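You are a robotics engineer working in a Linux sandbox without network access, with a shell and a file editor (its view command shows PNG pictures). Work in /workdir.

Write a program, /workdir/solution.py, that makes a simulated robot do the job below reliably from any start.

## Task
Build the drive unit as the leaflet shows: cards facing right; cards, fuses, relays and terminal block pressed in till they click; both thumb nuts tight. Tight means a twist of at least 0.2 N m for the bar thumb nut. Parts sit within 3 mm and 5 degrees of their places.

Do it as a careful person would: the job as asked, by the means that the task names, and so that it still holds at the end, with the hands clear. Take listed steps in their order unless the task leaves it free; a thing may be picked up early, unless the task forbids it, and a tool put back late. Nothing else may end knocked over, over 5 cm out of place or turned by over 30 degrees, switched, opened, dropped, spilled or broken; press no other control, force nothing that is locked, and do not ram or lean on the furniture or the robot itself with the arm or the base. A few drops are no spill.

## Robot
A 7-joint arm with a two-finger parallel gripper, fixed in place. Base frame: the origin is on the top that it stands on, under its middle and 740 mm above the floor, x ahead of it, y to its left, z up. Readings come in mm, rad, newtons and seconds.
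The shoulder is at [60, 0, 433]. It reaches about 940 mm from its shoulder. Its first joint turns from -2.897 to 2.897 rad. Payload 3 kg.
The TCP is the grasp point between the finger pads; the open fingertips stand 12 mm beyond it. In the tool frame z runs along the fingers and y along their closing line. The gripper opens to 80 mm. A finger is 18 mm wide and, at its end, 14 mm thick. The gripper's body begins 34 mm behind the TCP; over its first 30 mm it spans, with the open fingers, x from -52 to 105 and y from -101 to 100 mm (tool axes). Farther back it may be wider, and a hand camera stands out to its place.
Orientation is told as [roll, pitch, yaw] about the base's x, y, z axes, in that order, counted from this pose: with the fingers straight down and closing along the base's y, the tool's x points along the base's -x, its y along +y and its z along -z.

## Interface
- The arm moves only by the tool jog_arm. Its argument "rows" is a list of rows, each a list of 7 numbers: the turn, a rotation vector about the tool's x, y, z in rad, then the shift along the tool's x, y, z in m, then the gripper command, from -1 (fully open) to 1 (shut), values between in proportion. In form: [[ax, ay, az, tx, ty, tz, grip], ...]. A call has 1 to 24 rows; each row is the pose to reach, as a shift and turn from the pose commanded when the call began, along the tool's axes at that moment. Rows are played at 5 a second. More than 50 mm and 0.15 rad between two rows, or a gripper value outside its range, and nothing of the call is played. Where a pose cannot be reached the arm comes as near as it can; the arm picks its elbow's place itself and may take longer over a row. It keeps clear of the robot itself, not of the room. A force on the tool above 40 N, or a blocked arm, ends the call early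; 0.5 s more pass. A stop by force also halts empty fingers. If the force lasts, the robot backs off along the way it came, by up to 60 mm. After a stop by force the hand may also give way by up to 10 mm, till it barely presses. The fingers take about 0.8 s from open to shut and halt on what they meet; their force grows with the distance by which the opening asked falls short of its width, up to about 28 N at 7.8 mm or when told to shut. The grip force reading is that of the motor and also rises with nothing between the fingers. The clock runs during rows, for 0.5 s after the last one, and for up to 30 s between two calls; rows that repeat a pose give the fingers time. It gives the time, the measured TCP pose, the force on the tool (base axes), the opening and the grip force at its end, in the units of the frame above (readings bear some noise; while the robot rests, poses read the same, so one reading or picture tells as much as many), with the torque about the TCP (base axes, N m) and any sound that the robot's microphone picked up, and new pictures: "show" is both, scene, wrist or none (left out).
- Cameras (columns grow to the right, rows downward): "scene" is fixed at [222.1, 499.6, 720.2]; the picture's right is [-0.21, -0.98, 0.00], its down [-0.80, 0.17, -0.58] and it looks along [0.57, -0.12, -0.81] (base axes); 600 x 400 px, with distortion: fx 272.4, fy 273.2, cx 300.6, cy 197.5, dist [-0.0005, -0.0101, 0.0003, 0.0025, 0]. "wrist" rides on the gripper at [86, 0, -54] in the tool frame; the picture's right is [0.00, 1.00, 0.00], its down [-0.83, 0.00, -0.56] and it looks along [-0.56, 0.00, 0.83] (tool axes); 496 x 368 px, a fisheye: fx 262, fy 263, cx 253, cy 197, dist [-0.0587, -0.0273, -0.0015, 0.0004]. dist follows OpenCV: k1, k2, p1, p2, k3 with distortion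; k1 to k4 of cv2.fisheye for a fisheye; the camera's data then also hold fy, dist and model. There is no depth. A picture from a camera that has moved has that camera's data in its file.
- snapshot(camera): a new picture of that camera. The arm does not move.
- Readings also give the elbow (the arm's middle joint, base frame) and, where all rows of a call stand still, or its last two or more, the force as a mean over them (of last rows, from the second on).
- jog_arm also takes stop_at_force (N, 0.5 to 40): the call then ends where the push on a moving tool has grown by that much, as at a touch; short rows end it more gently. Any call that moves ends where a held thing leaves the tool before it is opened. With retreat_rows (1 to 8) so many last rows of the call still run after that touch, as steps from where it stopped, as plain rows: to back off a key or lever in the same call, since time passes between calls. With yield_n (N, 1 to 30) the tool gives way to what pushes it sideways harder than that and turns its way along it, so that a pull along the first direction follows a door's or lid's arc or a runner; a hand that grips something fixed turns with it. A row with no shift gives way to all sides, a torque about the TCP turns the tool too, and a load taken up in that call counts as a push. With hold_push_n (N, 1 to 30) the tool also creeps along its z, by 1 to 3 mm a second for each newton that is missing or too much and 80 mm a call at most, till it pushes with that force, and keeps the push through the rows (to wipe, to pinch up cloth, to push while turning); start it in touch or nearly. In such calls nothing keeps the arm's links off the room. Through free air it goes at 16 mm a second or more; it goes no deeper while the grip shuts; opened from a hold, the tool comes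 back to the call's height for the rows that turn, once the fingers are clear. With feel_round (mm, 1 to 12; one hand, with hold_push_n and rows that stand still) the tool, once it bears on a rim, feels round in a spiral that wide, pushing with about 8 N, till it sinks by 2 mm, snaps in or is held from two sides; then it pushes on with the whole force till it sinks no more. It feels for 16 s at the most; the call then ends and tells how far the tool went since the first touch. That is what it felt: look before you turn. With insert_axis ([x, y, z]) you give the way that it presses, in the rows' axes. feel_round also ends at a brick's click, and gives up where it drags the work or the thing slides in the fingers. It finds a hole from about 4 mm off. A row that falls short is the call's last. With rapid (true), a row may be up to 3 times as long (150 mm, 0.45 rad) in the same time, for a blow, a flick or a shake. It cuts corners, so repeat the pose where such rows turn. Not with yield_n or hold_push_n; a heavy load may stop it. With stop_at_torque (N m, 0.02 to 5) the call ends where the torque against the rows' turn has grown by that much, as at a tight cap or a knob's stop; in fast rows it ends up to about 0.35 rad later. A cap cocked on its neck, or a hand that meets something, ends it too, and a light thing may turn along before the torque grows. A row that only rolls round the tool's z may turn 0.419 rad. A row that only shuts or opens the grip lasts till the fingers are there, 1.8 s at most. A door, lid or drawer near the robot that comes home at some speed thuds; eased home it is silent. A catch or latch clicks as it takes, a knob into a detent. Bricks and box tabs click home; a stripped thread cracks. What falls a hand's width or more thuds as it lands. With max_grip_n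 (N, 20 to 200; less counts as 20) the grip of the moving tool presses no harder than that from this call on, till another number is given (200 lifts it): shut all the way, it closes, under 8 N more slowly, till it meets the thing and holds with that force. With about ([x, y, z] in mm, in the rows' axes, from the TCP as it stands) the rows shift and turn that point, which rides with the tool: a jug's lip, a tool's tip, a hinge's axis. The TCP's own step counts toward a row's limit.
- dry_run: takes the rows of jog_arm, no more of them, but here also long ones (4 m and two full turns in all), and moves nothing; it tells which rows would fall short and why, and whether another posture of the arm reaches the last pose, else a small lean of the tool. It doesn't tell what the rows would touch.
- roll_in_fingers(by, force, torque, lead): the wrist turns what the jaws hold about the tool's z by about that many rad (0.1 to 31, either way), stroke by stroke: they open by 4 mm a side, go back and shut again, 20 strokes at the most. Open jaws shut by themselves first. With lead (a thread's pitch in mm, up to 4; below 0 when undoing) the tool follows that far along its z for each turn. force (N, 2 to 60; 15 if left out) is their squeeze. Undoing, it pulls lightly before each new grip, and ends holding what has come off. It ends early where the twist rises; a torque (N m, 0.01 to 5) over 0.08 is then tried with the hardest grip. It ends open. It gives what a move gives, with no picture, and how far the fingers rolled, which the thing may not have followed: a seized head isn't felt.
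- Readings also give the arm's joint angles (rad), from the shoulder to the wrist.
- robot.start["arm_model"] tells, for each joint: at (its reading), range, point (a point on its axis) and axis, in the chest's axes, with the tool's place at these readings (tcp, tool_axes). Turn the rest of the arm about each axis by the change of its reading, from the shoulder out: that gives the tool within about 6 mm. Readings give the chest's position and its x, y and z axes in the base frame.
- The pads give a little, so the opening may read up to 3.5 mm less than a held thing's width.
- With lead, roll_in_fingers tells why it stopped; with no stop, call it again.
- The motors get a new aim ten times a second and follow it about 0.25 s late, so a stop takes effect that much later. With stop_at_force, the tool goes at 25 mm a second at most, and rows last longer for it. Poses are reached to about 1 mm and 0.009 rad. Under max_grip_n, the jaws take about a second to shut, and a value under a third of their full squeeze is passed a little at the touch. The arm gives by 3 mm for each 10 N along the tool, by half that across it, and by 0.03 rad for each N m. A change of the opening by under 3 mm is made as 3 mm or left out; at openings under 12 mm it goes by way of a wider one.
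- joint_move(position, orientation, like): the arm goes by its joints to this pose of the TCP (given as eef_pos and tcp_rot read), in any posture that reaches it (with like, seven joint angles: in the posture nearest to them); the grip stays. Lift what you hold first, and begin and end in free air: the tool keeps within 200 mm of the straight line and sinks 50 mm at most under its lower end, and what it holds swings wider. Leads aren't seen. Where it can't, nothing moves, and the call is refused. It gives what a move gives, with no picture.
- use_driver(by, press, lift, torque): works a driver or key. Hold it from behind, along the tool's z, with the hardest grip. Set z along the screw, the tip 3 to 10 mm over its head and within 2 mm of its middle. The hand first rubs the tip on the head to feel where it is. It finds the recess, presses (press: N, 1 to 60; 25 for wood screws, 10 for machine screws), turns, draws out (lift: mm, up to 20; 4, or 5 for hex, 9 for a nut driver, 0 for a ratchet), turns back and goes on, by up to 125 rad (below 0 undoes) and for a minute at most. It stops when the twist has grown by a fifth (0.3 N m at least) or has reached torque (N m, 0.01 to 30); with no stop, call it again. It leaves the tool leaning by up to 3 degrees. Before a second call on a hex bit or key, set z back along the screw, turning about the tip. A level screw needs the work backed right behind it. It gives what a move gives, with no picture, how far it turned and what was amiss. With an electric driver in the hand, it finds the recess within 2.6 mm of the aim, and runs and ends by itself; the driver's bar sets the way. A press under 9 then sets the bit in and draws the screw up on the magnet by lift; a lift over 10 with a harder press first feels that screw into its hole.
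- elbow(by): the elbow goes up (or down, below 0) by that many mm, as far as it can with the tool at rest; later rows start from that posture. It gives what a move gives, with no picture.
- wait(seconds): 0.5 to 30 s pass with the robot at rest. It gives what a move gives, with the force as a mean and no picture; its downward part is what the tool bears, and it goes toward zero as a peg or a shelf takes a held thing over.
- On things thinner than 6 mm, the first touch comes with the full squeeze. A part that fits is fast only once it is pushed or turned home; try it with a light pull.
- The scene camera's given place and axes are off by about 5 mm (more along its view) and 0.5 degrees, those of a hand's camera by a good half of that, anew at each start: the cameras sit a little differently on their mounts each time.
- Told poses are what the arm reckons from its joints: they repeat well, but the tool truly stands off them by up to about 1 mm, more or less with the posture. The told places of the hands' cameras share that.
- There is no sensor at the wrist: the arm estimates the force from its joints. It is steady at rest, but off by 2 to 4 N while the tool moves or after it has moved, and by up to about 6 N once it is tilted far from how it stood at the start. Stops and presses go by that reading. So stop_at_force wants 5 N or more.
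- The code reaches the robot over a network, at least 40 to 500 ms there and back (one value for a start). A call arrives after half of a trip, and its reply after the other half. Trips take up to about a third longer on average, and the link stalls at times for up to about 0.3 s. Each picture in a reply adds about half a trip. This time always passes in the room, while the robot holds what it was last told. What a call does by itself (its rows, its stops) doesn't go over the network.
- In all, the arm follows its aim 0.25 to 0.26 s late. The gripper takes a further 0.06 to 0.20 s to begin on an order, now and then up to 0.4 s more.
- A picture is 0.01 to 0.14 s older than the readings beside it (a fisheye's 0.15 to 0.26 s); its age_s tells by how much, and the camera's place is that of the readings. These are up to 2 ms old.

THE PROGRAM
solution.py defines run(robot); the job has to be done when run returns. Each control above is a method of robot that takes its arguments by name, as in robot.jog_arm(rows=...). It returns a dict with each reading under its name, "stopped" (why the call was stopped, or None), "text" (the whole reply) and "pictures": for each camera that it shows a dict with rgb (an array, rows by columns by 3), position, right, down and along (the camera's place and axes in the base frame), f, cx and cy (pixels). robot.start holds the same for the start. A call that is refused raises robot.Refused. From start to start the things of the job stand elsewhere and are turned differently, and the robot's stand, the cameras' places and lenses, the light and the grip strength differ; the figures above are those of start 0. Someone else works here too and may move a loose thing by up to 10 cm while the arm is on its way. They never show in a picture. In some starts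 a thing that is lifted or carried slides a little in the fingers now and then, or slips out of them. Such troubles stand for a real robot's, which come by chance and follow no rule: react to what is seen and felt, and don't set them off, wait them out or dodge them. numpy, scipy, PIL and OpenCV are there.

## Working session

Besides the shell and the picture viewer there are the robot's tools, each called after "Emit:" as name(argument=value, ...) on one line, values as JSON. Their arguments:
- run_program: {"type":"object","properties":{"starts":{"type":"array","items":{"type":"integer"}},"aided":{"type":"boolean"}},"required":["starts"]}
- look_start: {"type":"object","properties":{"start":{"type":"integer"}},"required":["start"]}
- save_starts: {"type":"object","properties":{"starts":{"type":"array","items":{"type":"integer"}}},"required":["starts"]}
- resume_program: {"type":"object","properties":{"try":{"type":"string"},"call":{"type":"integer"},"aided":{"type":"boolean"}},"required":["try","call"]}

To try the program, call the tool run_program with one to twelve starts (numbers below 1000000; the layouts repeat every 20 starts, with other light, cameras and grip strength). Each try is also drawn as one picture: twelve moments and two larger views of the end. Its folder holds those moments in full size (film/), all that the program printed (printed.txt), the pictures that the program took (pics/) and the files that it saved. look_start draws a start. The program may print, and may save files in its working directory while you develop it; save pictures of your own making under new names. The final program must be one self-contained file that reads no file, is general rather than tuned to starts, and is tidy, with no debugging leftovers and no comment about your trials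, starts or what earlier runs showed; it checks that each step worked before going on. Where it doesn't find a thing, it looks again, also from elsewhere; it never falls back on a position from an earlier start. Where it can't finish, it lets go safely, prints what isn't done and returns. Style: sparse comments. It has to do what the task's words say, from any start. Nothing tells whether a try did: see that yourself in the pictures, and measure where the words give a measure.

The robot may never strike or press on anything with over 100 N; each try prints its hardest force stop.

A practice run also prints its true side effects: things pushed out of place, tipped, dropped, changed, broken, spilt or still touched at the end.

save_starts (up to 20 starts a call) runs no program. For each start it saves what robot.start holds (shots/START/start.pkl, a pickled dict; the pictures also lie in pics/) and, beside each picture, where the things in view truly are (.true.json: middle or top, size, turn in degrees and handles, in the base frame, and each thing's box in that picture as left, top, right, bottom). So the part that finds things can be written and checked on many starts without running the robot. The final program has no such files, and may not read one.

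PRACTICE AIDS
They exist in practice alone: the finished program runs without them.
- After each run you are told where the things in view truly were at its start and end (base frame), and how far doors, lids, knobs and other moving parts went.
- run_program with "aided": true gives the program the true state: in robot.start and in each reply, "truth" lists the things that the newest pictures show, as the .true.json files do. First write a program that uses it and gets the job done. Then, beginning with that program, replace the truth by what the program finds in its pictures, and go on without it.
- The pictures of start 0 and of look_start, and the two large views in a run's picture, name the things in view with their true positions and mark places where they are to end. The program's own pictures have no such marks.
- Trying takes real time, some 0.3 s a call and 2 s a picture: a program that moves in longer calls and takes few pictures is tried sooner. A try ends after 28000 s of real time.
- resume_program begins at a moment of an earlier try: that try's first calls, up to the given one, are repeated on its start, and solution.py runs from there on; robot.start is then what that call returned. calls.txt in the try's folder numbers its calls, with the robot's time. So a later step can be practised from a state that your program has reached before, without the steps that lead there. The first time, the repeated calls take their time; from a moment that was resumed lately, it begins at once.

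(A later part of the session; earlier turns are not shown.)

```bash
cd /workdir/dev; ls; wc -l core.py model.py eyes.py arm.py plan.py job.py devwrap.py; cat core.py
```

```text
arm.py
base.py
build.py
cf.py
ch2.py
ch5_0.pkl
core.py
devwrap.py
e.py
ed.py
eyes.py
ik.py
job.py
kits.py
lib.py
mfit.py
model.py
old
p2.pkl
pf.py
plan.py
q1.py
q10.py
q2.py
q3.py
q4.py
q5.py
q6.py
q7.py
q8.py
q9.py
t0.py
t1.py
t2.py
t3.py
trace.py
vis.py
x1.py
x2.py
  306 core.py
  135 model.py
  188 eyes.py
  150 arm.py
   96 plan.py
  333 job.py
   75 devwrap.py
 1283 total
import contextlib
import functools
import itertools
from dataclasses import dataclass

import cv2
import numpy as np
from scipy import sparse
from scipy.linalg import block_diag
from scipy.sparse.linalg import splu
from scipy.spatial.transform import Rotation


# ---------------------------------------------------------------- geometry (mm, rad)

def frame(p=(0, 0, 0), turn=(0, 0, 0)):
    T = np.eye(4)
    T[:3, :3] = Rotation.from_rotvec(turn).as_matrix()
    T[:3, 3] = p
    return T


def at(x=0, y=0, z=0, yaw=0):
    return frame((x, y, z), (0, 0, yaw))


def moved(twist):
    return frame(twist[:3], twist[3:])


def twist_of(T):
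    return np.r_[T[:3, 3], Rotation.from_matrix(T[:3, :3]).as_rotvec()]


def apply(T, P):
    return np.asarray(P) @ T[:3, :3].T + T[:3, 3]


def adjoint(T):
    """Carries a twist in the frame T over to the frame that T is given in."""
    R = T[:3, :3]
    return np.block([[R, np.cross(np.eye(3), T[:3, 3]) @ R], [0 * R, R]])


def raised(T, dz):
    return at(z=dz) @ T


inv = np.linalg.inv
DOWN = frame(turn=(0, np.pi, 0))


class Solid:
    """A box, or a cylinder along `axis`, with holes through it."""

    def __init__(self, x, y, z, paint=None, holes=(), axis=None):
        self.lo, self.hi = np.array([x, y, z], np.float32).T
        self.axis, self.holes, self.paint = axis, holes, paint
        ticks = [np.linspace(a, b, 2 + int((b - a) / 25)) for a, b in zip(self.lo, self.hi)]
        self.hull = np.stack(np.meshgrid(*ticks), -1).reshape(-1, 3)

    def crossing(self, eye, ray):
        """Distances at which rays enter and leave, and the faces there."""
        spans = []
        for k in range(3) if self.axis is None else [self.axis]:
            a, b = (self.lo[k] - eye[k]) / ray[k], (self.hi[k] - eye[k]) / ray[k]
            spans.append((np.minimum(a, b), np.maximum(a, b)))
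        if self.axis is not None:
            i, j = (k for k in range(3) if k != self.axis)
            off, radius = eye - (self.lo + self.hi) / 2, (self.hi[i] - self.lo[i]) / 2
            a, b = ray[i] ** 2 + ray[j] ** 2, off[i] * ray[i] + off[j] * ray[j]
            root = b * b - a * (off[i] ** 2 + off[j] ** 2 - radius ** 2)
            root = np.sign(root) * np.sqrt(abs(root))
            spans.append(((-b - root) / a, (root - b) / a))
        enter = functools.reduce(np.maximum, (s[0] for s in spans))
        leave = functools.reduce(np.minimum, (s[1] for s in spans))
        face_in = sum((s[0] == enter) * np.int16(k) for k, s in enumerate(spans) if k)
        face_out = sum((s[1] == leave) * np.int16(k) for k, s in enumerate(spans) if k)
        return enter, leave, face_in, face_out

    def hit(self, eye, ray):
        enter, leave, face, _ = self.crossing(eye, ray)
        for hole in self.holes:
            start, end, _, wall = hole.crossing(eye, ray)
            inside = (start <= enter + .01) & (enter < end)
            enter, face = np.where(inside, end + .01, enter), np.where(inside, wall + 3, face)
        return np.where((enter < leave) & (enter > 0), enter, np.inf), face


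def span(middle, size):
    return middle - size / 2, middle + size / 2


def block(x, y, sx, sy, z, paint=None, holes=()):
    return Solid(span(x, sx), span(y, sy), z, paint, holes)


def disc(x, y, diameter, z, paint=None, holes=()):
    return Solid(span(x, diameter), span(y, diameter), z, paint, holes, axis=2)


def pocket(x, y, sx, sy, wall, z, paint):
    return block(x, y, sx + 2 * wall, sy + 2 * wall, z, paint, [block(x, y, sx, sy, z)])


# ---------------------------------------------------------------- cameras

class Lens:
    def __init__(self, picture):
        self.f = np.array([picture['f'], picture.get('fy', picture['f'])])
        self.c = np.array([picture['cx'], picture['cy']])
        self.k = np.r_[picture.get('dist', ()), np.zeros(5)]
        self.fisheye = picture.get('model') == 'fisheye'
        self.shape = picture['rgb'].shape[:2]

    def bend(self, angle):
        s, k = angle * angle, self.k
        return 1 + s * (k[0] + s * (k[1] + s * (k[2] + s * k[3])))

    def project(self, P):
        xy, z, k = P[..., :2], P[..., 2:], self.k
        r = np.linalg.norm(xy, axis=-1, keepdims=True) + 1e-9
        if self.fisheye:
            angle = np.arctan2(r, z)
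            flat = xy / r * angle * self.bend(np.minimum(angle, 1.3))
        else:
            xy = xy / np.maximum(z, r / 2.5)
            s = (xy * xy).sum(-1, keepdims=True)
            flat = xy * (1 + s * (k[0] + s * (k[1] + s * k[4])) + 2 * xy @ k[[3, 2], None]) + s * k[[3, 2]]
        return flat * self.f + self.c

    def rays(self, uv):
        flat = (uv - self.c) / self.f
        r = np.linalg.norm(flat, axis=-1, keepdims=True) + 1e-9
        angle = r
        for _ in range(12):
            angle = r / self.bend(np.minimum(angle, 1.3))
        return np.concatenate([flat / r * np.sin(angle), np.cos(angle)], -1)

    @functools.lru_cache(None)
    def grid(self, scale):
        """Four rays for each pixel of the picture shrunk by `scale`, on a turned grid."""
        v, u = np.mgrid[:self.shape[0] // scale * 2, :self.shape[1] // scale * 2]
        uv = np.stack([u + v % 2 / 2 - .25, v - u % 2 / 2 + .25], -1)
        rays = self.rays((uv + .5) * scale / 2 - .5)
        return np.ascontiguousarray(np.moveaxis(rays, -1, 0), np.float32)


def render(lens, bodies, scale, window):
    """Range and face number along each ray; bodies are (solids, pose in the camera's frame)."""
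    rays = lens.grid(scale)[:, window[1] * 2:window[3] * 2, window[0] * 2:window[2] * 2]
    depth = np.full(rays.shape[1:], 1e4, np.float32)
    label = np.zeros(rays.shape[1:], np.int32)
    number = 0
    for solids, pose in bodies:
        eye, back = inv(pose)[:3, 3].astype(np.float32), pose[:3, :3].T.astype(np.float32)
        for solid in solids:
            number += 1
            uv = (lens.project(apply(pose, solid.hull)) / scale - window[:2]) * 2
            u0, v0 = np.maximum(uv.min(0) - 6, 0).astype(int)
            u1, v1 = np.minimum(uv.max(0) + 8, depth.shape[::-1]).astype(int)
            if u1 <= u0 or v1 <= v0:
                continue
            part = np.s_[v0:v1, u0:u1]
            with np.errstate(all='ignore'):
                far, face = solid.hit(eye, np.tensordot(back, rays[:, v0:v1, u0:u1], 1))
            nearer = far < depth[part]
            np.copyto(depth[part], far, where=nearer)
            np.copyto(label[part], face + 8 * number, where=nearer)
    return depth, label, rays


class Match:
    """A window of a picture, explained by the faces of bodies.

    Each face takes whatever smooth colour fits best, so only the outlines count.
    """

    def __init__(self, lens, rgb, bodies, scale, window):
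        self.lens, self.scale = lens, scale
        height, width = (n // scale for n in lens.shape)
        left, top = np.clip(window[:2] // scale, 0, (width - 4, height - 4)).astype(int)
        right, bottom = np.clip(window[2:] // scale, (left + 4, top + 4), (width, height)).astype(int)
        image = cv2.GaussianBlur(rgb.astype(np.float32), (0, 0), .55 * scale)
        image = cv2.resize(image[:height * scale, :width * scale], (width, height), interpolation=cv2.INTER_AREA)
        self.image = image[top:bottom, left:right]
        self.depth, self.label, self.rays = render(lens, bodies, scale, np.array([left, top, right, bottom]))
        paints = [None] + [solid.paint for solids, _ in bodies for solid in solids]
        masked = np.array([paint == 'mask' for paint in paints])[self.label // 8] | (self.rays[2] < np.cos(1.02))
        self.masked = cv2.dilate(np.uint8(masked), np.ones((9, 9), np.uint8)) > 0

    def edges(self):
        """Rows of column, row, direction, the faces on both sides, the solid in front, and the point on it."""
        depth, label, found = self.depth, self.label, []
        for axis in (0, 1):
            v, u = np.nonzero(np.diff(label, axis=1 - axis))
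            first, second = (v, u), (v + axis, u + 1 - axis)
            gap = depth[first] - depth[second]
            front = np.where(abs(gap) < 1.5 * self.scale, label[first] > label[second], gap < 0)
            v, u = np.where(front, first, second)
            found.append(np.c_[(first[1] + second[1]) / 4 - .25, (first[0] + second[0]) / 4 - .25,
                               np.full(len(v), axis), label[first], label[second], label[v, u] // 8 - 1,
                               (self.rays[:, v, u] * depth[v, u]).T][~self.masked[v, u]])
        return np.vstack(found)

    def basis(self, face, u, v):
        """Keys and weights of a face's colour: a constant plus a coarse bilinear field."""
        u, v = np.maximum(u, 0) / 14, np.maximum(v, 0) / 14
        keys, weights = [face * 4096 + 4095], [np.ones(len(face))]
        for i, j in ((0, 0), (0, 1), (1, 0), (1, 1)):
            keys.append(face * 4096 + (u.astype(int) + i) * 64 + v.astype(int) + j)
            weights.append(abs(1 - i - u % 1) * abs(1 - j - v % 1))
        return np.array(keys), np.array(weights)

    def design(self, v, u):
        """The keys of the face colours that show in these pixels, and their shares in each pixel."""
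        taps = np.arange(-4, 6)
        bell = np.exp(-(taps - .5) ** 2 / 8)
        bell = np.outer(bell, bell).ravel() / bell.sum() ** 2
        label = np.pad(self.label, 5, 'edge')
        seen = label.ravel()[((2 * v + 5) * label.shape[1] + 2 * u + 5)[:, None] + (taps[:, None] * label.shape[1] + taps).ravel()]
        cover = sparse.csr_matrix((np.tile(bell, len(v)), seen.ravel(), np.arange(len(v) + 1) * len(bell)))
        cover = (cover @ sparse.identity(cover.shape[1], format='csr')).tocoo()
        keys, weights = self.basis(cover.col.astype(int), u[cover.row], v[cover.row])
        keys, column = np.unique(keys, return_inverse=True)
        return keys, sparse.csr_matrix(((weights * cover.data).ravel(), (np.tile(cover.row, 5), column.ravel())))

    @staticmethod
    def painter(keys, A, trust):
        """The least-squares map from pixel values to face colours."""
        At = A.T.multiply(trust).tocsr()
        ridge = sparse.diags(np.where(keys % 4096 == 4095, .01, .3))
        solver = splu((At @ A + ridge).tocsc(), 'MMD_AT_PLUS_A', 0, options={'SymmetricMode': True})
        return lambda values: solver.solve(At @ values)

    def misfit(self, v, u):
        """What stays unexplained in these pixels, on a scale that lifts the shadows."""
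        keys, A = self.design(v, u)
        colours = np.sqrt(self.image[v, u].astype(float) + 10)
        colours -= colours.mean(0)
        return ((colours - A @ self.painter(keys, A, np.ones(len(v)))(colours)) ** 2).mean(1)

    def equations(self, motion):
        """Normal equations of a step that betters the match.

        motion(points, solid numbers) tells how points move with each unknown.
        """
        edges = self.edges()
        flow = motion(edges[:, 6:], edges[:, 5].astype(int))
        live = flow.any((1, 2))
        edges, flow = edges[live], flow[live]
        if len(edges) < 12:
            return np.zeros((flow.shape[2],) * 2), np.zeros(flow.shape[2])
        points, along = edges[:, 6:], edges[:, 2].astype(int)
        slope = np.stack([self.lens.project(points + e * .01) - self.lens.project(points) for e in np.eye(3)], 2)
        flow = np.einsum('ni,nik->nk', slope[np.arange(len(edges)), along] / .01 / self.scale, flow)

        shape = self.image.shape[:2]
        eu, ev = np.rint(edges[:, :2]).astype(int).T
        near = np.zeros(shape, np.uint8)
        near[ev, eu] = 1
        near = cv2.dilate(near, cv2.getStructuringElement(cv2.MORPH_ELLIPSE, (7, 7))) & ~self.masked[::2, ::2]
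        v, u = np.nonzero(near)
        keys, A = self.design(v, u)
        colours = self.image[v, u].astype(float)
        colours -= colours.mean(0)
        trust = np.ones(len(v))
        for _ in range(2):
            painter = self.painter(keys, A, trust)
            paint = painter(colours)
            misfit = colours - A @ paint
            local = np.zeros(shape, np.float32)
            local[v, u] = (misfit ** 2).mean(1)
            local = cv2.blur(local, (5, 5))[v, u] / cv2.blur(np.float32(near), (5, 5))[v, u]
            usual = np.median(local) + 4
            used, trust = trust, 2 * usual / (usual + local)

        def colour_of(side):
            wanted, weights = self.basis(side.astype(int), edges[:, 0], edges[:, 1])
            found = np.minimum(np.searchsorted(keys, wanted), len(keys) - 1)
            return np.einsum('kn,knc->nc', weights * (keys[found] == wanted), paint[found])

        contrast = np.clip(colour_of(edges[:, 3]) - colour_of(edges[:, 4]), -255, 255)
        row = np.full(shape, -1)
        row[v, u] = np.arange(len(v))
        du, dv = (a.ravel() for a in np.mgrid[-2:3, -2:3])
        pu, pv = eu[:, None] + du, ev[:, None] + dv
        rows = np.pad(row, 3, constant_values=-1)[pv + 3, pu + 3]
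        weight = np.exp(-((pu - edges[:, :1]) ** 2 + (pv - edges[:, 1:2]) ** 2) / 2) / (4 * np.pi) * (rows >= 0)
        spread = sparse.csc_matrix((weight.ravel(), np.maximum(rows, 0).ravel(), np.arange(len(edges) + 1) * 25),
                                   (len(v), len(edges)))
        H, g = 0, 0
        for channel in range(3):
            J = spread @ (flow * contrast[:, channel, None])
            J -= A @ painter(J)
            H = H + J.T @ (J * used[:, None])
            g = g + J.T @ (misfit[:, channel] * used)
        return H / usual / 60, g / usual / 60


def rigid(pose, points):
    """How points (camera frame) of a body move with the twist of the body in its own frame."""
    R = pose[:3, :3]
    arm = points - pose[:3, 3]
    return np.concatenate([np.broadcast_to(R, (len(points), 3, 3)),
                           np.stack([np.cross(R[:, k], arm) for k in range(3)], 2)], 2)
```

```bash
cd /workdir/dev; cat model.py eyes.py
```

```text
# ---------------------------------------------------------------- the kit

FLOOR = 8.0
DECK = 18.6
SLOTS = [-105 + 27 * k for k in range(6)]
STUDS = [(-133, 18), (58, 18)]
HOLDERS = [(-315, 58), (-263, 58), (-315, -57), (-211, 58), (-263, -57), (-211, -57)]
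SIDES = (-1, 1)


def board_solids():
    solids = [block(0, -12, 699, 299, (0, FLOOR), 'board')]
    solids += [block(x, -124, 8.8, 28.8, (FLOOR, 16), 'grey') for x in (-60, 60)]
    for x in (200, 265):
        solids += [block(x, -107, 43.6, 8, (FLOOR, 15.8), 'grey')]
        solids += [block(x + 16 * i, -107 + 6.35 * j, 4.9, 3.5, (FLOOR, 20.6), 'grey') for i in SIDES for j in SIDES]
    return solids + [block(x + 3.35 * i, y, 4.1, 52, (FLOOR, 21.7), 'grey') for x, y in HOLDERS for i in SIDES]


def chassis_solids():
    solids = [block(0, 0, 295.7, 155.5, (11.6, 15.6), 'steel'), block(0, 0, 287.8, 149.8, (15.6, DECK), 'deck')]
    solids += [block(-37.5, 18 + 39 * j, 159, 3.3, (DECK, 63.8), 'steel') for j in SIDES]
    ends = [-115.7] + [x + 1.25 * i for x in SLOTS for i in SIDES] + [40.7]
    solids += [Solid(ends[k:k + 2], span(18 + 32.7 * j, 5.7), (DECK, 61.6), 'beige')
               for k in range(0, 14, 2) for j in SIDES]
    solids += [block(x + 2.9 * i, 18, 3.1, 52, (DECK, 25.8), 'black') for x in SLOTS for i in SIDES]
    for x, y in STUDS:
        solids += [disc(x, y, 12.1, (DECK, 92), 'steel'), disc(x, y, 5.4, (92, 110.5), 'steel')]
    solids += [pocket(x, -56, 23, 29.4, 2.7, (DECK, 25.4), 'black') for x in (12, 56)]
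    solids += [pocket(110, -56, 38, 15.9, 2.7, (DECK, 27.6), 'green'),
               pocket(130, 30, 17.7, 52.7, 2.5, (DECK, 34.6), 'steel'),
               disc(92, 40, 39.3, (DECK, 32.2), 'beige', [disc(92, 40, 31.2, (DECK, 32.2))])]
    for x in (-105, -45):
        solids += [block(x, -56, 40.2, 8, (DECK, 23.4), 'black')]
        solids += [block(x + 21.35 * i, -56, 2.5, 8, (DECK, 28.6), 'black') for i in SIDES]
        solids += [block(x + 15 * i, -56 + 6.95 * j, 5.9, 2.9, (DECK, 28.9), 'brass') for i in SIDES for j in SIDES]
    return solids


def card_solids(face, handle, chips):
    return [block(0, 0, 2, 70, (0, 58), face), block(0, 0, 2.2, 44, (.2, 6), 'brass'), *chips,
            block(0, 0, 11.6, 39.8, (58, 71.7), handle)]


@dataclass(eq=False)
class Kind:
    """A sort of part, standing on its origin.

    It is held at height `grip`, the fingertips `bite` beyond that, across one of `jaws` (yaw in degrees, width).
    `entry` is how far it travels from meeting its socket to being home.
    """
    name: str
    solids: list
    grip: float
    bite: float
    jaws: list
    entry: float
    clicks: bool = False
    rest: str = 'floor'
    rolls: tuple = (0,)
    round_about: int = None


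ALL_ROUND = range(0, 180, 30)
FUSE = Kind('fuse', [Solid((-9.7, 9.7), (-4.9, 4.9), (.1, 9.9), 'beige', axis=0)]
            + [Solid(span(14.3 * i, 9.2), (-4.9, 4.9), (.1, 9.9), 'steel', axis=0) for i in SIDES],
            5, 3, [(0, 10)], 5, True, 'cradle', (0, -8, 8, -14, 14), 0)
RELAY = Kind('relay', [block(0, 0, 21.7, 27.8, (0, 5.3), 'black'), block(0, 0, 21.3, 27.2, (5.3, 35.4), 'orange')],
             26, 8, [(90, 22), (0, 28)], 7, True)
TERMINAL = Kind('terminal block', [block(0, 0, 35.8, 13.7, (0, 23.6), 'green')]
                + [disc(x, 0, 4.8, (23.6, 23.8), 'steel') for x in (-12, -4, 4, 12)],
                19, 7, [(0, 14), (90, 36)], 9, True)
CAPACITOR = Kind('capacitor', [disc(0, 0, 29.7, (0, 46.2), 'blue'), disc(0, 0, 23.2, (46.2, 47.9), 'steel')],
                 37, 8, [(yaw, 30) for yaw in ALL_ROUND], 14, round_about=2)
FAN = Kind('fan', [block(0, 0, 14.7, 49.7, (0, 49.6), 'black')], 39, 8, [(0, 50), (90, 15)], 16)
PROCESSOR = Kind('processor card', card_solids('blue', 'red', []), 69.5, 6.5, [(0, 40)], 43.5, True, 'holder')
AXIS = Kind('axis card', card_solids('card', 'black', [Solid((1, 4.4), (-18.8, 18.8), (17.5, 45.7), 'steel')]
            + [Solid((4.4, 12.1), span(5.16 * k - 18.05, 1.5), (17.5, 45.7), 'steel') for k in range(8)]
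            + [Solid((1, 2.8), span(25 * j, 5.8), (19, 36), 'black') for j in SIDES]), 69.5, 6.5, [(0, 40)], 43.5, True, 'holder')
BAR = Kind('clamp bar', [block(0, 0, 212.7, 21.7, (0, 7.7), 'yellow', [disc(95.5 * i, 0, 7.3, (0, 7.7)) for i in SIDES])],
           4, 2.5, [(0, 22)], 19, False, 'blocks', (0, -2, 2))
NUT = Kind('thumb nut', [disc(0, 0, 16.9, (0, 5.5), 'brass'), disc(0, 0, 25.3, (5.5, 15.7), 'brass', [disc(0, 0, 6.4, (5.5, 15.7))])],
           11, 4.5, [(yaw, 26) for yaw in ALL_ROUND], 11, round_about=2)

# The leaflet's order: what, where the kit board holds it, and where it goes on the chassis.
LEAFLET = [(FUSE, at(200, -107, 16), at(-105, -56, 23.6)),
           (FUSE, at(265, -107, 16), at(-45, -56, 23.6)),
           (RELAY, at(195, -47, FLOOR), at(12, -56, DECK)),
           (RELAY, at(255, -47, FLOOR), at(56, -56, DECK)),
           (TERMINAL, at(215, 18, FLOOR), at(110, -56, DECK)),
           (CAPACITOR, at(205, 88, FLOOR), at(92, 40, DECK)),
           (FAN, at(280, 88, FLOOR), at(130, 30, DECK)),
           *[(AXIS if k else PROCESSOR, frame((*HOLDERS[k], FLOOR), (0, .04, 0)), at(SLOTS[k], 18, DECK))
             for k in range(6)],
           (BAR, at(0, -124, 16), at(-37.5, 18, 92)),
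           (NUT, at(315, -47, FLOOR), at(*STUDS[0], 100)),
           (NUT, at(315, 18, FLOOR), at(*STUDS[1], 100))]


# The leaflet leans back on its stand somewhere behind the board.
BEHIND_BOARD = [Solid((-260, 260), (156 + z / 2, 420), (0, z + 10)) for z in range(0, 270, 10)]


class Thing:
    """Solids that move as one; `local` is their pose on whatever carries them."""

    def __init__(self, name, solids, carrier, local):
        self.name, self.solids, self.carrier, self.local = name, solids, carrier, local
        self.hull = np.vstack([solid.hull for solid in solids])

    @property
    def pose(self):
        return self.carrier.pose @ self.local if self.carrier else self.local

    @pose.setter
    def pose(self, pose):
        self.local = inv(self.carrier.pose) @ pose if self.carrier else pose

    def hand_to(self, carrier):
        self.carrier, self.local = carrier, inv(carrier.pose) @ self.pose

    def lineage(self):
        return [self] + (self.carrier.lineage() if isinstance(self.carrier, Thing) else [])

    def distance(self, pose):
        """How far any of its points is from where it would be at that pose."""
        return np.linalg.norm(apply(self.pose, self.hull) - apply(pose, self.hull), axis=1).max()


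class Part(Thing):
    def __init__(self, kind, board, home, seat):
        super().__init__(kind.name, kind.solids, board, home)
        self.kind, self.home, self.seat = kind, home, seat


# ---------------------------------------------------------------- seeing

def hand_mask(opening):
    half = opening / 2
    return ([Solid((-11, 11), sorted((j * (half - 1), j * (half + 19))), (-12, 14), 'mask') for j in SIDES]
            + [Solid((-13, 13), sorted((j * (half + 1), j * (half + 29))), (-40, -4), 'mask') for j in SIDES]
            + [Solid((-30, 24), (-104, 104), (-60, -33), 'mask')])


class View:
    """A picture, the true pose of its camera, and the hand as it stands in it."""

    def __init__(self, picture, lens, mount=np.eye(4), hand=None):
        self.rgb, self.lens, self.hand = picture['rgb'], lens, hand
        self.camera = frame(picture['position'])
        self.camera[:3, :3] = Rotation.from_matrix(np.c_[picture['right'], picture['down'], picture['along']]).as_matrix()
        self.camera = self.camera @ mount

    def bodies(self, things):
        return [(thing.solids, inv(self.camera) @ thing.pose) for thing in things + [self.hand] if thing]

    def match(self, things, scale, window):
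        return Match(self.lens, self.rgb, self.bodies(things), scale, window)

    def window(self, things, border):
        points = np.vstack([apply(inv(self.camera) @ thing.pose, thing.hull) for thing in things])
        uv = self.lens.project(points)
        return np.r_[uv.min(0) - border, uv.max(0) + border]


class Doubt:
    """A thing is expected at its present pose, within `spread` (mm, rad) along `axes`; level ones by default."""

    def __init__(self, thing, spread, axes=None):
        self.thing, self.expected = thing, thing.local
        A = adjoint(inv(frame(thing.pose[:3, 3]) if axes is None else axes) @ thing.pose)
        self.information = A.T @ np.diag(np.array(spread, float) ** -2) @ A
        if isinstance(thing, Part) and thing.kind.round_about is not None:
            self.information[3 + thing.kind.round_about, 3 + thing.kind.round_about] += 1e7

    @property
    def shift(self):
        return twist_of(inv(self.expected) @ self.thing.local)


def fit(view, things, doubts, scales):
    """Moves the doubted things, coarse to fine, till they match the picture; returns the information gained."""
    free = [doubt.thing for doubt in doubts]
    prior = block_diag(*(doubt.information for doubt in doubts))
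    movers = [next((t for t in thing.lineage() if t in free), None) for thing in things + [view.hand] if thing for _ in thing.solids]
    movers = np.array([[mover is thing for mover in movers] for thing in free])

    def motion(points, numbers):
        return np.concatenate([rigid(inv(view.camera) @ thing.pose, points) * moves[numbers, None, None]
                               for thing, moves in zip(free, movers)], 2)

    for scale in scales:
        for _ in range(7):
            H, g = view.match(things, scale, view.window(free, 10 * scale)).equations(motion)
            step = np.linalg.solve(H + prior, g - prior @ np.concatenate([doubt.shift for doubt in doubts]))
            before = [thing.pose for thing in free]
            for thing, pose, twist in zip(free, before, step.reshape(-1, 6)):
                thing.pose = pose @ moved(twist)
            if max(thing.distance(pose) for thing, pose in zip(free, before)) < .12 * scale ** 1.5:
                break
    return H


def support(view, others, thing, poses=None):
    """For each pose: the share of what the other things leave unexplained that the thing explains."""
    trials = [Thing(thing.name, thing.solids, None, pose) for pose in poses or [thing.pose]]
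    window = view.window(trials, 12)
    scale = 1 if np.prod(window[2:] - window[:2]) < 70 ** 2 else 2
    matches = [view.match(others + extra, scale, window) for extra in [[]] + [[trial] for trial in trials]]
    shown = np.uint8(sum(match.depth < matches[0].depth for match in matches) > 0)[::2, ::2]
    region = cv2.dilate(shown, np.ones((7, 7), np.uint8)) & ~matches[0].masked[::2, ::2]
    if region.sum() < 100:
        return np.zeros(len(trials))
    without, *left = (np.sqrt(match.misfit(*np.nonzero(region)) + .005).mean() for match in matches)
    return 1 - np.array(left) / without


# log(red / green), log(blue / green), and log brightness against the kit board's
PAINTS = {'board': (-.15, .05, 0), 'wood': (.2, -.33, 0), 'steel': (-.03, -.02, -.4), 'grey': (-.06, .03, -1.2),
          'black': (-.03, 0, -1.5), 'beige': (.03, -.13, 0), 'brass': (.2, -.9, -.5), 'yellow': (.18, -1.3, -.1),
          'orange': (.57, -.75, -.5), 'deck': (-.43, -.29, -1), 'green': (-.77, -.5, -.7), 'card': (-.7, -.45, -1.3),
          'blue': (-.35, .52, -1.2), 'red': (1.24, -.14, -1), 'mask': (0, 0, 0)}
PAINT_NUMBER = {name: k for k, name in enumerate(PAINTS)}


def surface(things, paints=PAINTS, count=240):
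    """Points, normals and paints spread over what shows of things, in the first one's frame."""
    random = np.random.default_rng(0)
    placed = [(solid, inv(things[0].pose) @ thing.pose) for thing in things for solid in thing.solids]
    rows = []
    for solid, pose in placed:
        size = solid.hi - solid.lo
        faces = size.prod() / size
        axis = random.choice(3, 200, p=faces / faces.sum())
        normal = np.eye(3)[axis] * random.choice(SIDES, (200, 1))
        unit = np.where(normal != 0, normal, random.uniform(-1, 1, (200, 3)))
        if solid.axis is not None:
            across = np.arange(3) != solid.axis
            unit[:, across] *= (abs(unit[:, across]).max(1) / np.linalg.norm(unit[:, across], axis=1))[:, None]
            normal = np.where((axis == solid.axis)[:, None], normal, unit * across)
        rows.append(np.c_[apply(pose, solid.lo + size * (unit + 1) / 2), normal @ pose[:3, :3].T,
                          np.full((200, 2), (PAINT_NUMBER[solid.paint], faces.sum()))])
    rows = np.vstack(rows)
    for (solid, pose), reach in itertools.product(placed, (.5, 5)):
        probe = apply(inv(pose), rows[:, :3] + reach * rows[:, 3:6])
        rows = rows[~((probe > solid.lo) & (probe < solid.hi)).all(1)]
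    paint = rows[:, 6].astype(int)
    share = rows[:, 7] / np.bincount(paint, rows[:, 7])[paint] ** .7 * np.isin(paint, [PAINT_NUMBER[p] for p in paints])
    chosen = random.choice(len(rows), count, p=share / share.sum())
    return rows[chosen, :3], rows[chosen, 3:6], paint[chosen]


class Evidence:
    """For each paint and pixel: how much better that paint explains it than the known things do."""

    def __init__(self, view, known):
        self.view = view
        height, width = (n // 2 for n in view.lens.shape)
        bodies = view.bodies(known)
        depth, label, rays = render(view.lens, bodies, 4, np.array([0, 0, width // 2, height // 2]))
        paints = [PAINT_NUMBER['wood']] + [PAINT_NUMBER[solid.paint] for solids, _ in bodies for solid in solids]
        expected = np.array(paints)[label // 8]
        self.depth = np.where((expected == PAINT_NUMBER['mask']) | (rays[2] < np.cos(1.02)), 0, depth)

        log = np.log(cv2.resize(view.rgb, (width, height), interpolation=cv2.INTER_AREA).astype(np.float32) + 12)
        colour = np.dstack([log[..., 0] - log[..., 1], log[..., 2] - log[..., 1], log.mean(2)])
        board = (expected == PAINT_NUMBER['board']) & (self.depth > 0)
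        measured = board.sum() > 1000
        colour -= np.median(colour[board], 0) - PAINTS['board'] if measured else (0, 0, 4.9)
        match = []
        for *tint, brightness in PAINTS.values():
            spread = (.05 if measured else .09) + .13 * np.hypot(*tint)
            strength = np.clip(colour[..., :2] @ tint / (np.dot(tint, tint) + 1e-6), .6, 1.25)
            miss = ((colour[..., :2] - strength[..., None] * tint) ** 2).sum(2) / spread ** 2
            match.append(np.maximum(-miss / 2 - 2 * (colour[..., 2] - brightness) ** 2 - 2 * np.log(spread), 0))
        match = np.array(match, np.float32)
        rival = match[PAINT_NUMBER['wood']]
        for number in np.unique(expected):
            rival = np.maximum(rival, match[number] * cv2.dilate(np.uint8(expected == number), np.ones((3, 3))))
        self.gain = np.clip(match - np.maximum(rival, 1), -2, 2)

    def weigh(self, poses, points, normals, paints):
        """For each pose: the gain summed over its visible surface, and the amount of that surface."""
        poses = (inv(self.view.camera) @ poses).astype(np.float32)
        turn = poses[:, :3, :3].transpose(0, 2, 1)
        seen = points.astype(np.float32) @ turn + poses[:, None, :3, 3]
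        far = np.linalg.norm(seen, axis=2)
        u, v = np.moveaxis(self.view.lens.project(seen) / 2 + .25, 2, 0).astype(int)
        inside = (u >= 0) & (v >= 0) & (u < self.depth.shape[1]) & (v < self.depth.shape[0])
        u, v = u * inside, v * inside
        facing = np.maximum(-(seen * (normals.astype(np.float32) @ turn)).sum(2) / far, 0)
        facing *= inside & (far < self.depth[v, u] + 4)
        return (facing * self.gain[paints, v, u]).sum(1), facing.sum(1)


def search(evidence, cloud, poses, jitter, settle=lambda poses: (poses, 0)):
    """The pose that the evidence favours, bred from many rough ones, and how well it fits (up to 2)."""
    random = np.random.default_rng(len(poses))
    for generation in range(12):
        poses, handicap = settle(poses)
        sample = [a[:80] for a in cloud] if generation < 2 else cloud
        gain, shown = sum(np.array(e.weigh(poses, *sample)) for e in evidence)
        order = np.argsort(handicap * len(sample[0]) * len(evidence) - gain)
        best, quality = poses[order[0]], gain[order[0]] / max(shown[order[0]], 5)
        kept = poses[order[:max(30, 400 >> generation)]]
        poses = np.repeat(kept, 1600 // len(kept) if generation < 3 else 20, 0)
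        twist = random.normal(size=(len(poses), 6)) * jitter * .8 ** generation * random.random((len(poses), 1))
        poses[:, :3, :3] = Rotation.from_rotvec(twist[:, 3:]).as_matrix() @ poses[:, :3, :3]
        poses[:, :3, 3] += twist[:, :3]
        poses = np.concatenate([kept, poses])
    return best, quality


def scatter(middle, radius, count, stances=(np.eye(3),)):
    """Poses strewn round a point, turned any way about the vertical."""
    random = np.random.default_rng(count)
    poses = np.tile(np.eye(4), (count, 1, 1))
    yaw = Rotation.from_rotvec(np.outer(random.uniform(-np.pi, np.pi, count), (0, 0, 1))).as_matrix()
    poses[:, :3, :3] = yaw @ np.array(stances)[random.integers(len(stances), size=count)]
    poses[:, :3, 3] = middle + random.uniform(-radius, radius, (count, 3)) * (1, 1, 0)
    return poses
```

```bash
cd /workdir/dev; cat arm.py plan.py
```

```text
# ---------------------------------------------------------------- the arm

class Trouble(Exception):
    """A step did not go as planned; looking and trying again may mend it."""


def unfolded(pose):
    """A tool pose as position, lean from straight down, and yaw within the last joint's range."""
    axis = np.cross((0, 0, -1), pose[:3, 2])
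    lean = axis * np.arccos(np.clip(-pose[2, 2], -1, 1)) / (np.linalg.norm(axis) + 1e-12)
    level = frame(turn=-lean) @ pose @ DOWN
    middle = np.arctan2(pose[1, 3], pose[0, 3] - 60) + np.pi / 4
    return np.r_[pose[:3, 3], lean, middle + (np.arctan2(level[1, 0], level[0, 0]) - middle + np.pi) % (2 * np.pi) - np.pi]


def folded(values):
    return frame(values[:3], values[3:6]) @ at(yaw=values[6]) @ DOWN


def between(start, goal, step, turn):
    a, b = unfolded(start), unfolded(goal)
    count = int(max(np.linalg.norm((b - a)[:3]) / step, np.linalg.norm((b - a)[3:6]) / turn + abs(b - a)[6] / turn))
    return [folded(values) for values in np.linspace(a, b, count + 2)]


class Arm:
    def __init__(self, robot):
        self.robot, self.reply = robot, robot.start
        self.opening = self.reply['grip_width']
        self.clicked = False
        model = self.reply['arm_model']
        chest = np.array(self.reply['chest position'])
        self.zero = np.array(model['at'])
        self.low, self.high = np.array(model['range']).T
        self.low[3:5], self.high[4] = (.7, -1.3), 1.3  # elbow not stretched, wrist not turned over
        self.axes = np.array(model['axis']) / np.linalg.norm(model['axis'], axis=1, keepdims=True)
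        self.pivots = model['point'] + chest
        self.tool = frame(model['tcp'] + chest, Rotation.from_matrix(np.transpose(model['tool_axes'])).as_rotvec())

    @property
    def pose(self):
        return frame(self.reply['eef_pos'], Rotation.from_euler('xyz', self.reply['tcp_rot']).as_rotvec()) @ DOWN

    @property
    def push(self):
        return self.reply['ft_force'][2]

    @property
    def width(self):
        return self.reply['grip_width']

    def call(self, control, **arguments):
        self.reply = getattr(self.robot, control)(**arguments)
        self.clicked |= 'snap' in self.reply['text'] or 'click' in self.reply['text']
        stopped = self.reply['stopped'] or ''
        if 'left the tool' in stopped:
            raise Trouble('it slipped out of the fingers')
        if 'passed its limit' in stopped or 'blocked' in stopped:
            raise Trouble('the hand met something')
        return self.reply

    def forward(self, joints):
        """Tool poses and Jacobians (lengths in units of 300 mm) for rows of joint angles."""
        T, axes, pivots = np.tile(np.eye(4), (len(joints), 1, 1)), [], []
        for axis, pivot, angles in zip(self.axes, self.pivots, (joints - self.zero).T):
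            axes.append(T[:, :3, :3] @ axis)
            pivots.append(T[:, :3, :3] @ pivot + T[:, :3, 3])
            turn = np.tile(np.eye(4), (len(joints), 1, 1))
            turn[:, :3, :3] = Rotation.from_rotvec(np.outer(angles, axis)).as_matrix()
            turn[:, :3, 3] = pivot - turn[:, :3, :3] @ pivot
            T = T @ turn
        T = T @ self.tool
        return T, np.concatenate([np.cross(axes, T[:, :3, 3] - pivots) / 300, axes], 2).transpose(1, 2, 0)

    def postures(self, goals):
        """Elbow-up joint angles for the goals, and how far they stay from a limit (below 0: out of reach)."""
        goals = np.array(goals)
        joints = np.tile((0, .3, 0, 2, 0, .8, 0), (len(goals), 1))
        joints[:, 0] = np.arctan2(goals[:, 1, 3], goals[:, 0, 3] - 60)
        joints[:, 6] = joints[:, 0] - [unfolded(goal)[6] for goal in goals]
        unwound = np.pi - .2 - abs(joints[:, 6] + np.pi / 4)
        for k in range(30):
            T, J = self.forward(joints)
            miss = np.c_[(goals[:, :3, 3] - T[:, :3, 3]) / 300,
                         Rotation.from_matrix(goals[:, :3, :3] @ T[:, :3, :3].transpose(0, 2, 1)).as_rotvec()]
            ease = (joints * (0, 0, -.4, 0, -.1, 0, 0))[..., None] * (k < 24)
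            Jt = J.transpose(0, 2, 1)
            step = (ease + Jt @ np.linalg.solve(J @ Jt + 1e-3 * np.eye(6), miss[..., None] - J @ ease))[..., 0]
            joints = np.clip(joints + step / np.maximum(1, abs(step).max(1, keepdims=True) / .4), self.low, self.high)
        margin = np.c_[joints - self.low, self.high - joints, unwound].min(1)
        return joints, np.where(np.linalg.norm(miss, axis=1) < .003, margin, -1)

    def rows(self, poses):
        twists = [twist_of(inv(self.pose) @ pose) for pose in poses]
        return [[*twist[3:].tolist(), *(twist[:3] / 1000).tolist(), 1 - self.opening / 40] for twist in twists]

    def can_follow(self, way):
        way = [way[k] for k in np.unique(np.linspace(0, len(way) - 1, 24).round().astype(int))]
        return 'every row is in reach' in self.robot.dry_run(rows=self.rows(way))['text']

    def follow(self, way, step=40, **options):
        """Goes through the poses; False if a touch ended the move first."""
        way = [pose for a, b in zip([self.pose] + way, way) for pose in between(a, b, step, .125)[1:]]
        for k in range(0, len(way), 24):
            reply = self.call('jog_arm', rows=self.rows(way[k:k + 24]), **options)
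            if 'out of reach' in reply['text']:
                raise Trouble('a pose was out of reach')
            if reply['stopped']:
                return False
        return True

    def gently(self, goal, force=11):
        if not self.follow([goal], 10, stop_at_force=force):
            raise Trouble('the hand touched something')

    def shift(self, vector):
        self.follow([frame(vector) @ self.pose])

    def toward(self, goal):
        """A share of the way to the goal: the joints stick, and a full correction overshoots."""
        return self.pose @ moved(.35 * twist_of(inv(self.pose) @ goal))

    def settle(self, goal, tolerance, points=np.zeros((1, 3))):
        """Corrects till these points of the tool frame are where the goal puts them."""
        for _ in range(5):
            miss = abs(apply(goal, points) - apply(self.pose, points)).max(0)
            if (miss < (tolerance, tolerance, .9)).all():
                break
            self.follow([goal if miss.max() > 1.8 else self.toward(goal)])

    def roll(self, angle):
        steps = np.linspace(0, angle, int(abs(angle) / .25) + 2)[1:]
        self.call('jog_arm', rows=[[0, 0, step, 0, 0, 0, 1 - self.opening / 40] for step in steps.tolist()])

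    def stay(self, **options):
        return self.call('jog_arm', rows=self.rows([self.pose]), **options)

    def jaws(self, opening):
        if opening != self.opening:
            self.opening = float(np.clip(opening, 0, 80))
            self.stay()

    def straighten(self):
        """Brings a strayed elbow back; for use in free air."""
        (joints,), (margin,) = self.postures([self.pose])
        if margin > 0 and abs(joints - self.reply['joint angles']).max() > .35:
            with contextlib.suppress(self.robot.Refused):
                self.call('joint_move', position=self.reply['eef_pos'], orientation=self.reply['tcp_rot'], like=joints.tolist())


# ---------------------------------------------------------------- room for the hand

class Relief:
    """The heights of things seen from above, in cells of 1 mm along the kit board's axes."""
    GAPS = (1, 2, 4, 7, 12)

    def __init__(self, board, things):
        self.to_cells = at(560, 380) @ inv(board.pose)
        self.heights = np.zeros((800, 1120), np.float32)
        shapes = [apply(self.to_cells @ thing.pose, solid.hull) for thing in things for solid in thing.solids]
        for points in sorted(shapes, key=lambda points: points[:, 2].max()):
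            outline = cv2.convexHull(np.rint(points[:, :2] * 8).astype(np.int32))
            cv2.fillConvexPoly(self.heights, outline, float(points[:, 2].max()), shift=3)

    def widened(self):
        return [cv2.dilate(self.heights, np.ones((2 * gap - 1,) * 2)) for gap in self.GAPS]

    def cells(self, points):
        x, y, z = np.moveaxis(apply(self.to_cells, points), -1, 0)
        return (np.clip(y + .5, 0, 799).astype(int), np.clip(x + .5, 0, 1119).astype(int)), z

    def room(self, tool, opening):
        """The gap that the hand keeps when it comes down to this pose; negative if it hits something."""
        points = hand_points(round(opening))
        cells, z = self.cells(apply(tool, points))
        tips = points[:, 2] > -6
        if (z[tips] < self.widened[0][cells][tips] + 1.5).any():
            return -1
        clear = [gap for gap, heights in zip(self.GAPS, self.widened) if (tips | (z > heights[cells] + gap)).all()]
        return max(clear, default=-1)

    def route(self, start, goal, points):
        """Tool poses that take the points up, over whatever stands or may have been put between, and down."""
        way = between(start, goal, 24, .12)
        heights = []
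        for pose in way:
            cells, z = self.cells(apply(pose, points))
            heights.append(pose[2, 3] + max((np.maximum(self.widened[-1][cells], 58) + 12 - z).max(), 0))
        count = np.arange(len(way))
        heights = (heights - 18 * abs(count - count[:, None])).max(1)
        heights = np.minimum(np.maximum.accumulate(heights), np.maximum.accumulate(heights[::-1])[::-1])
        return [raised(pose, height - pose[2, 3]) for pose, height in zip(way, heights)] + [goal]


def shell(x, y, z):
    """Points all over a box that may taper: x and y hold its bounds at the two ends in z."""
    sizes = [np.ptp(x), np.ptp(y), np.ptp(z)]
    unit = np.stack(np.meshgrid(*(np.linspace(0, 1, int(size / 4) + 2) for size in sizes)), -1).reshape(-1, 3)
    a, b, c = unit[((unit == 0) | (unit == 1)).any(1)].T

    def blend(ends, share):
        return ends[0] + (ends[1] - ends[0]) * share

    return np.c_[blend([blend(end, a) for end in x], c), blend([blend(end, b) for end in y], c), blend(z, c)]


@functools.lru_cache(None)
def hand_points(opening):
    half = opening / 2
    finger = np.vstack([shell([(-9, 9), (-10.5, 10.5)], [(half, half + 14), (half, half + 27)], (12, -20)),
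                        shell([(-10.5, 10.5)] * 2, [(half, half + 27)] * 2, (-20, -34))])
    return np.vstack([finger, finger * (1, -1, 1),
                      shell([(-16, 16), (-19, 19)], [(-96, 96), (-101, 101)], (-34, -39)),
                      shell([(-19, 19), (-24, 24)], [(-101, 101)] * 2, (-39, -62)),
                      shell([(-24, 24), (-32, 32)], [(-101, 101)] * 2, (-62, -100)),
                      shell([(-52, -24)] * 2, [(-17, 17)] * 2, (-44, -80)),
                      shell([(72, 105)] * 2, [(-24, 24)] * 2, (-47, -80)),
                      shell([(24, 72)] * 2, [(-14, 14)] * 2, (-66, -80)),
                      shell([(-45, 45)] * 2, [(-45, 45)] * 2, (-100, -200))])


@dataclass(eq=False)
class Grasp:
    pose: np.ndarray
    width: float
    cost: float


@functools.lru_cache(None)
def grasps(kind):
    """Ways to hold a part, as tool poses in its frame."""
    pitches = [side * pitch for pitch in (5, 10, 15, 22, 30, 36, 41, 46, 55, 65, 78, 90) for side in SIDES] + [0]
    found = []
    for (rank, (yaw, width)), back, pitch, roll in itertools.product(enumerate(kind.jaws), (0, 180), pitches, kind.rolls):
        turn = Rotation.from_euler('ZXY', (yaw + back, roll, pitch), degrees=True).as_rotvec()
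        for short in (0, 1.5, 3, 6)[:3 + (kind.bite > 7)]:
            pose = frame((0, 0, kind.grip), turn) @ DOWN @ at(z=kind.bite - short - 12)
            points = apply(pose, hand_points(width + 6))
            if apply(pose, hand_points(width))[:, 2].min() > .8 and not any(
                    ((points > solid.lo - 2) & (points < solid.hi + 2)).all(1).any()
                    for solid in kind.solids if solid.axis is None):
                found.append(Grasp(pose, width, (abs(pitch) + abs(roll)) / 12 + short + rank * (len(kind.jaws) == 2)))
    return found
```

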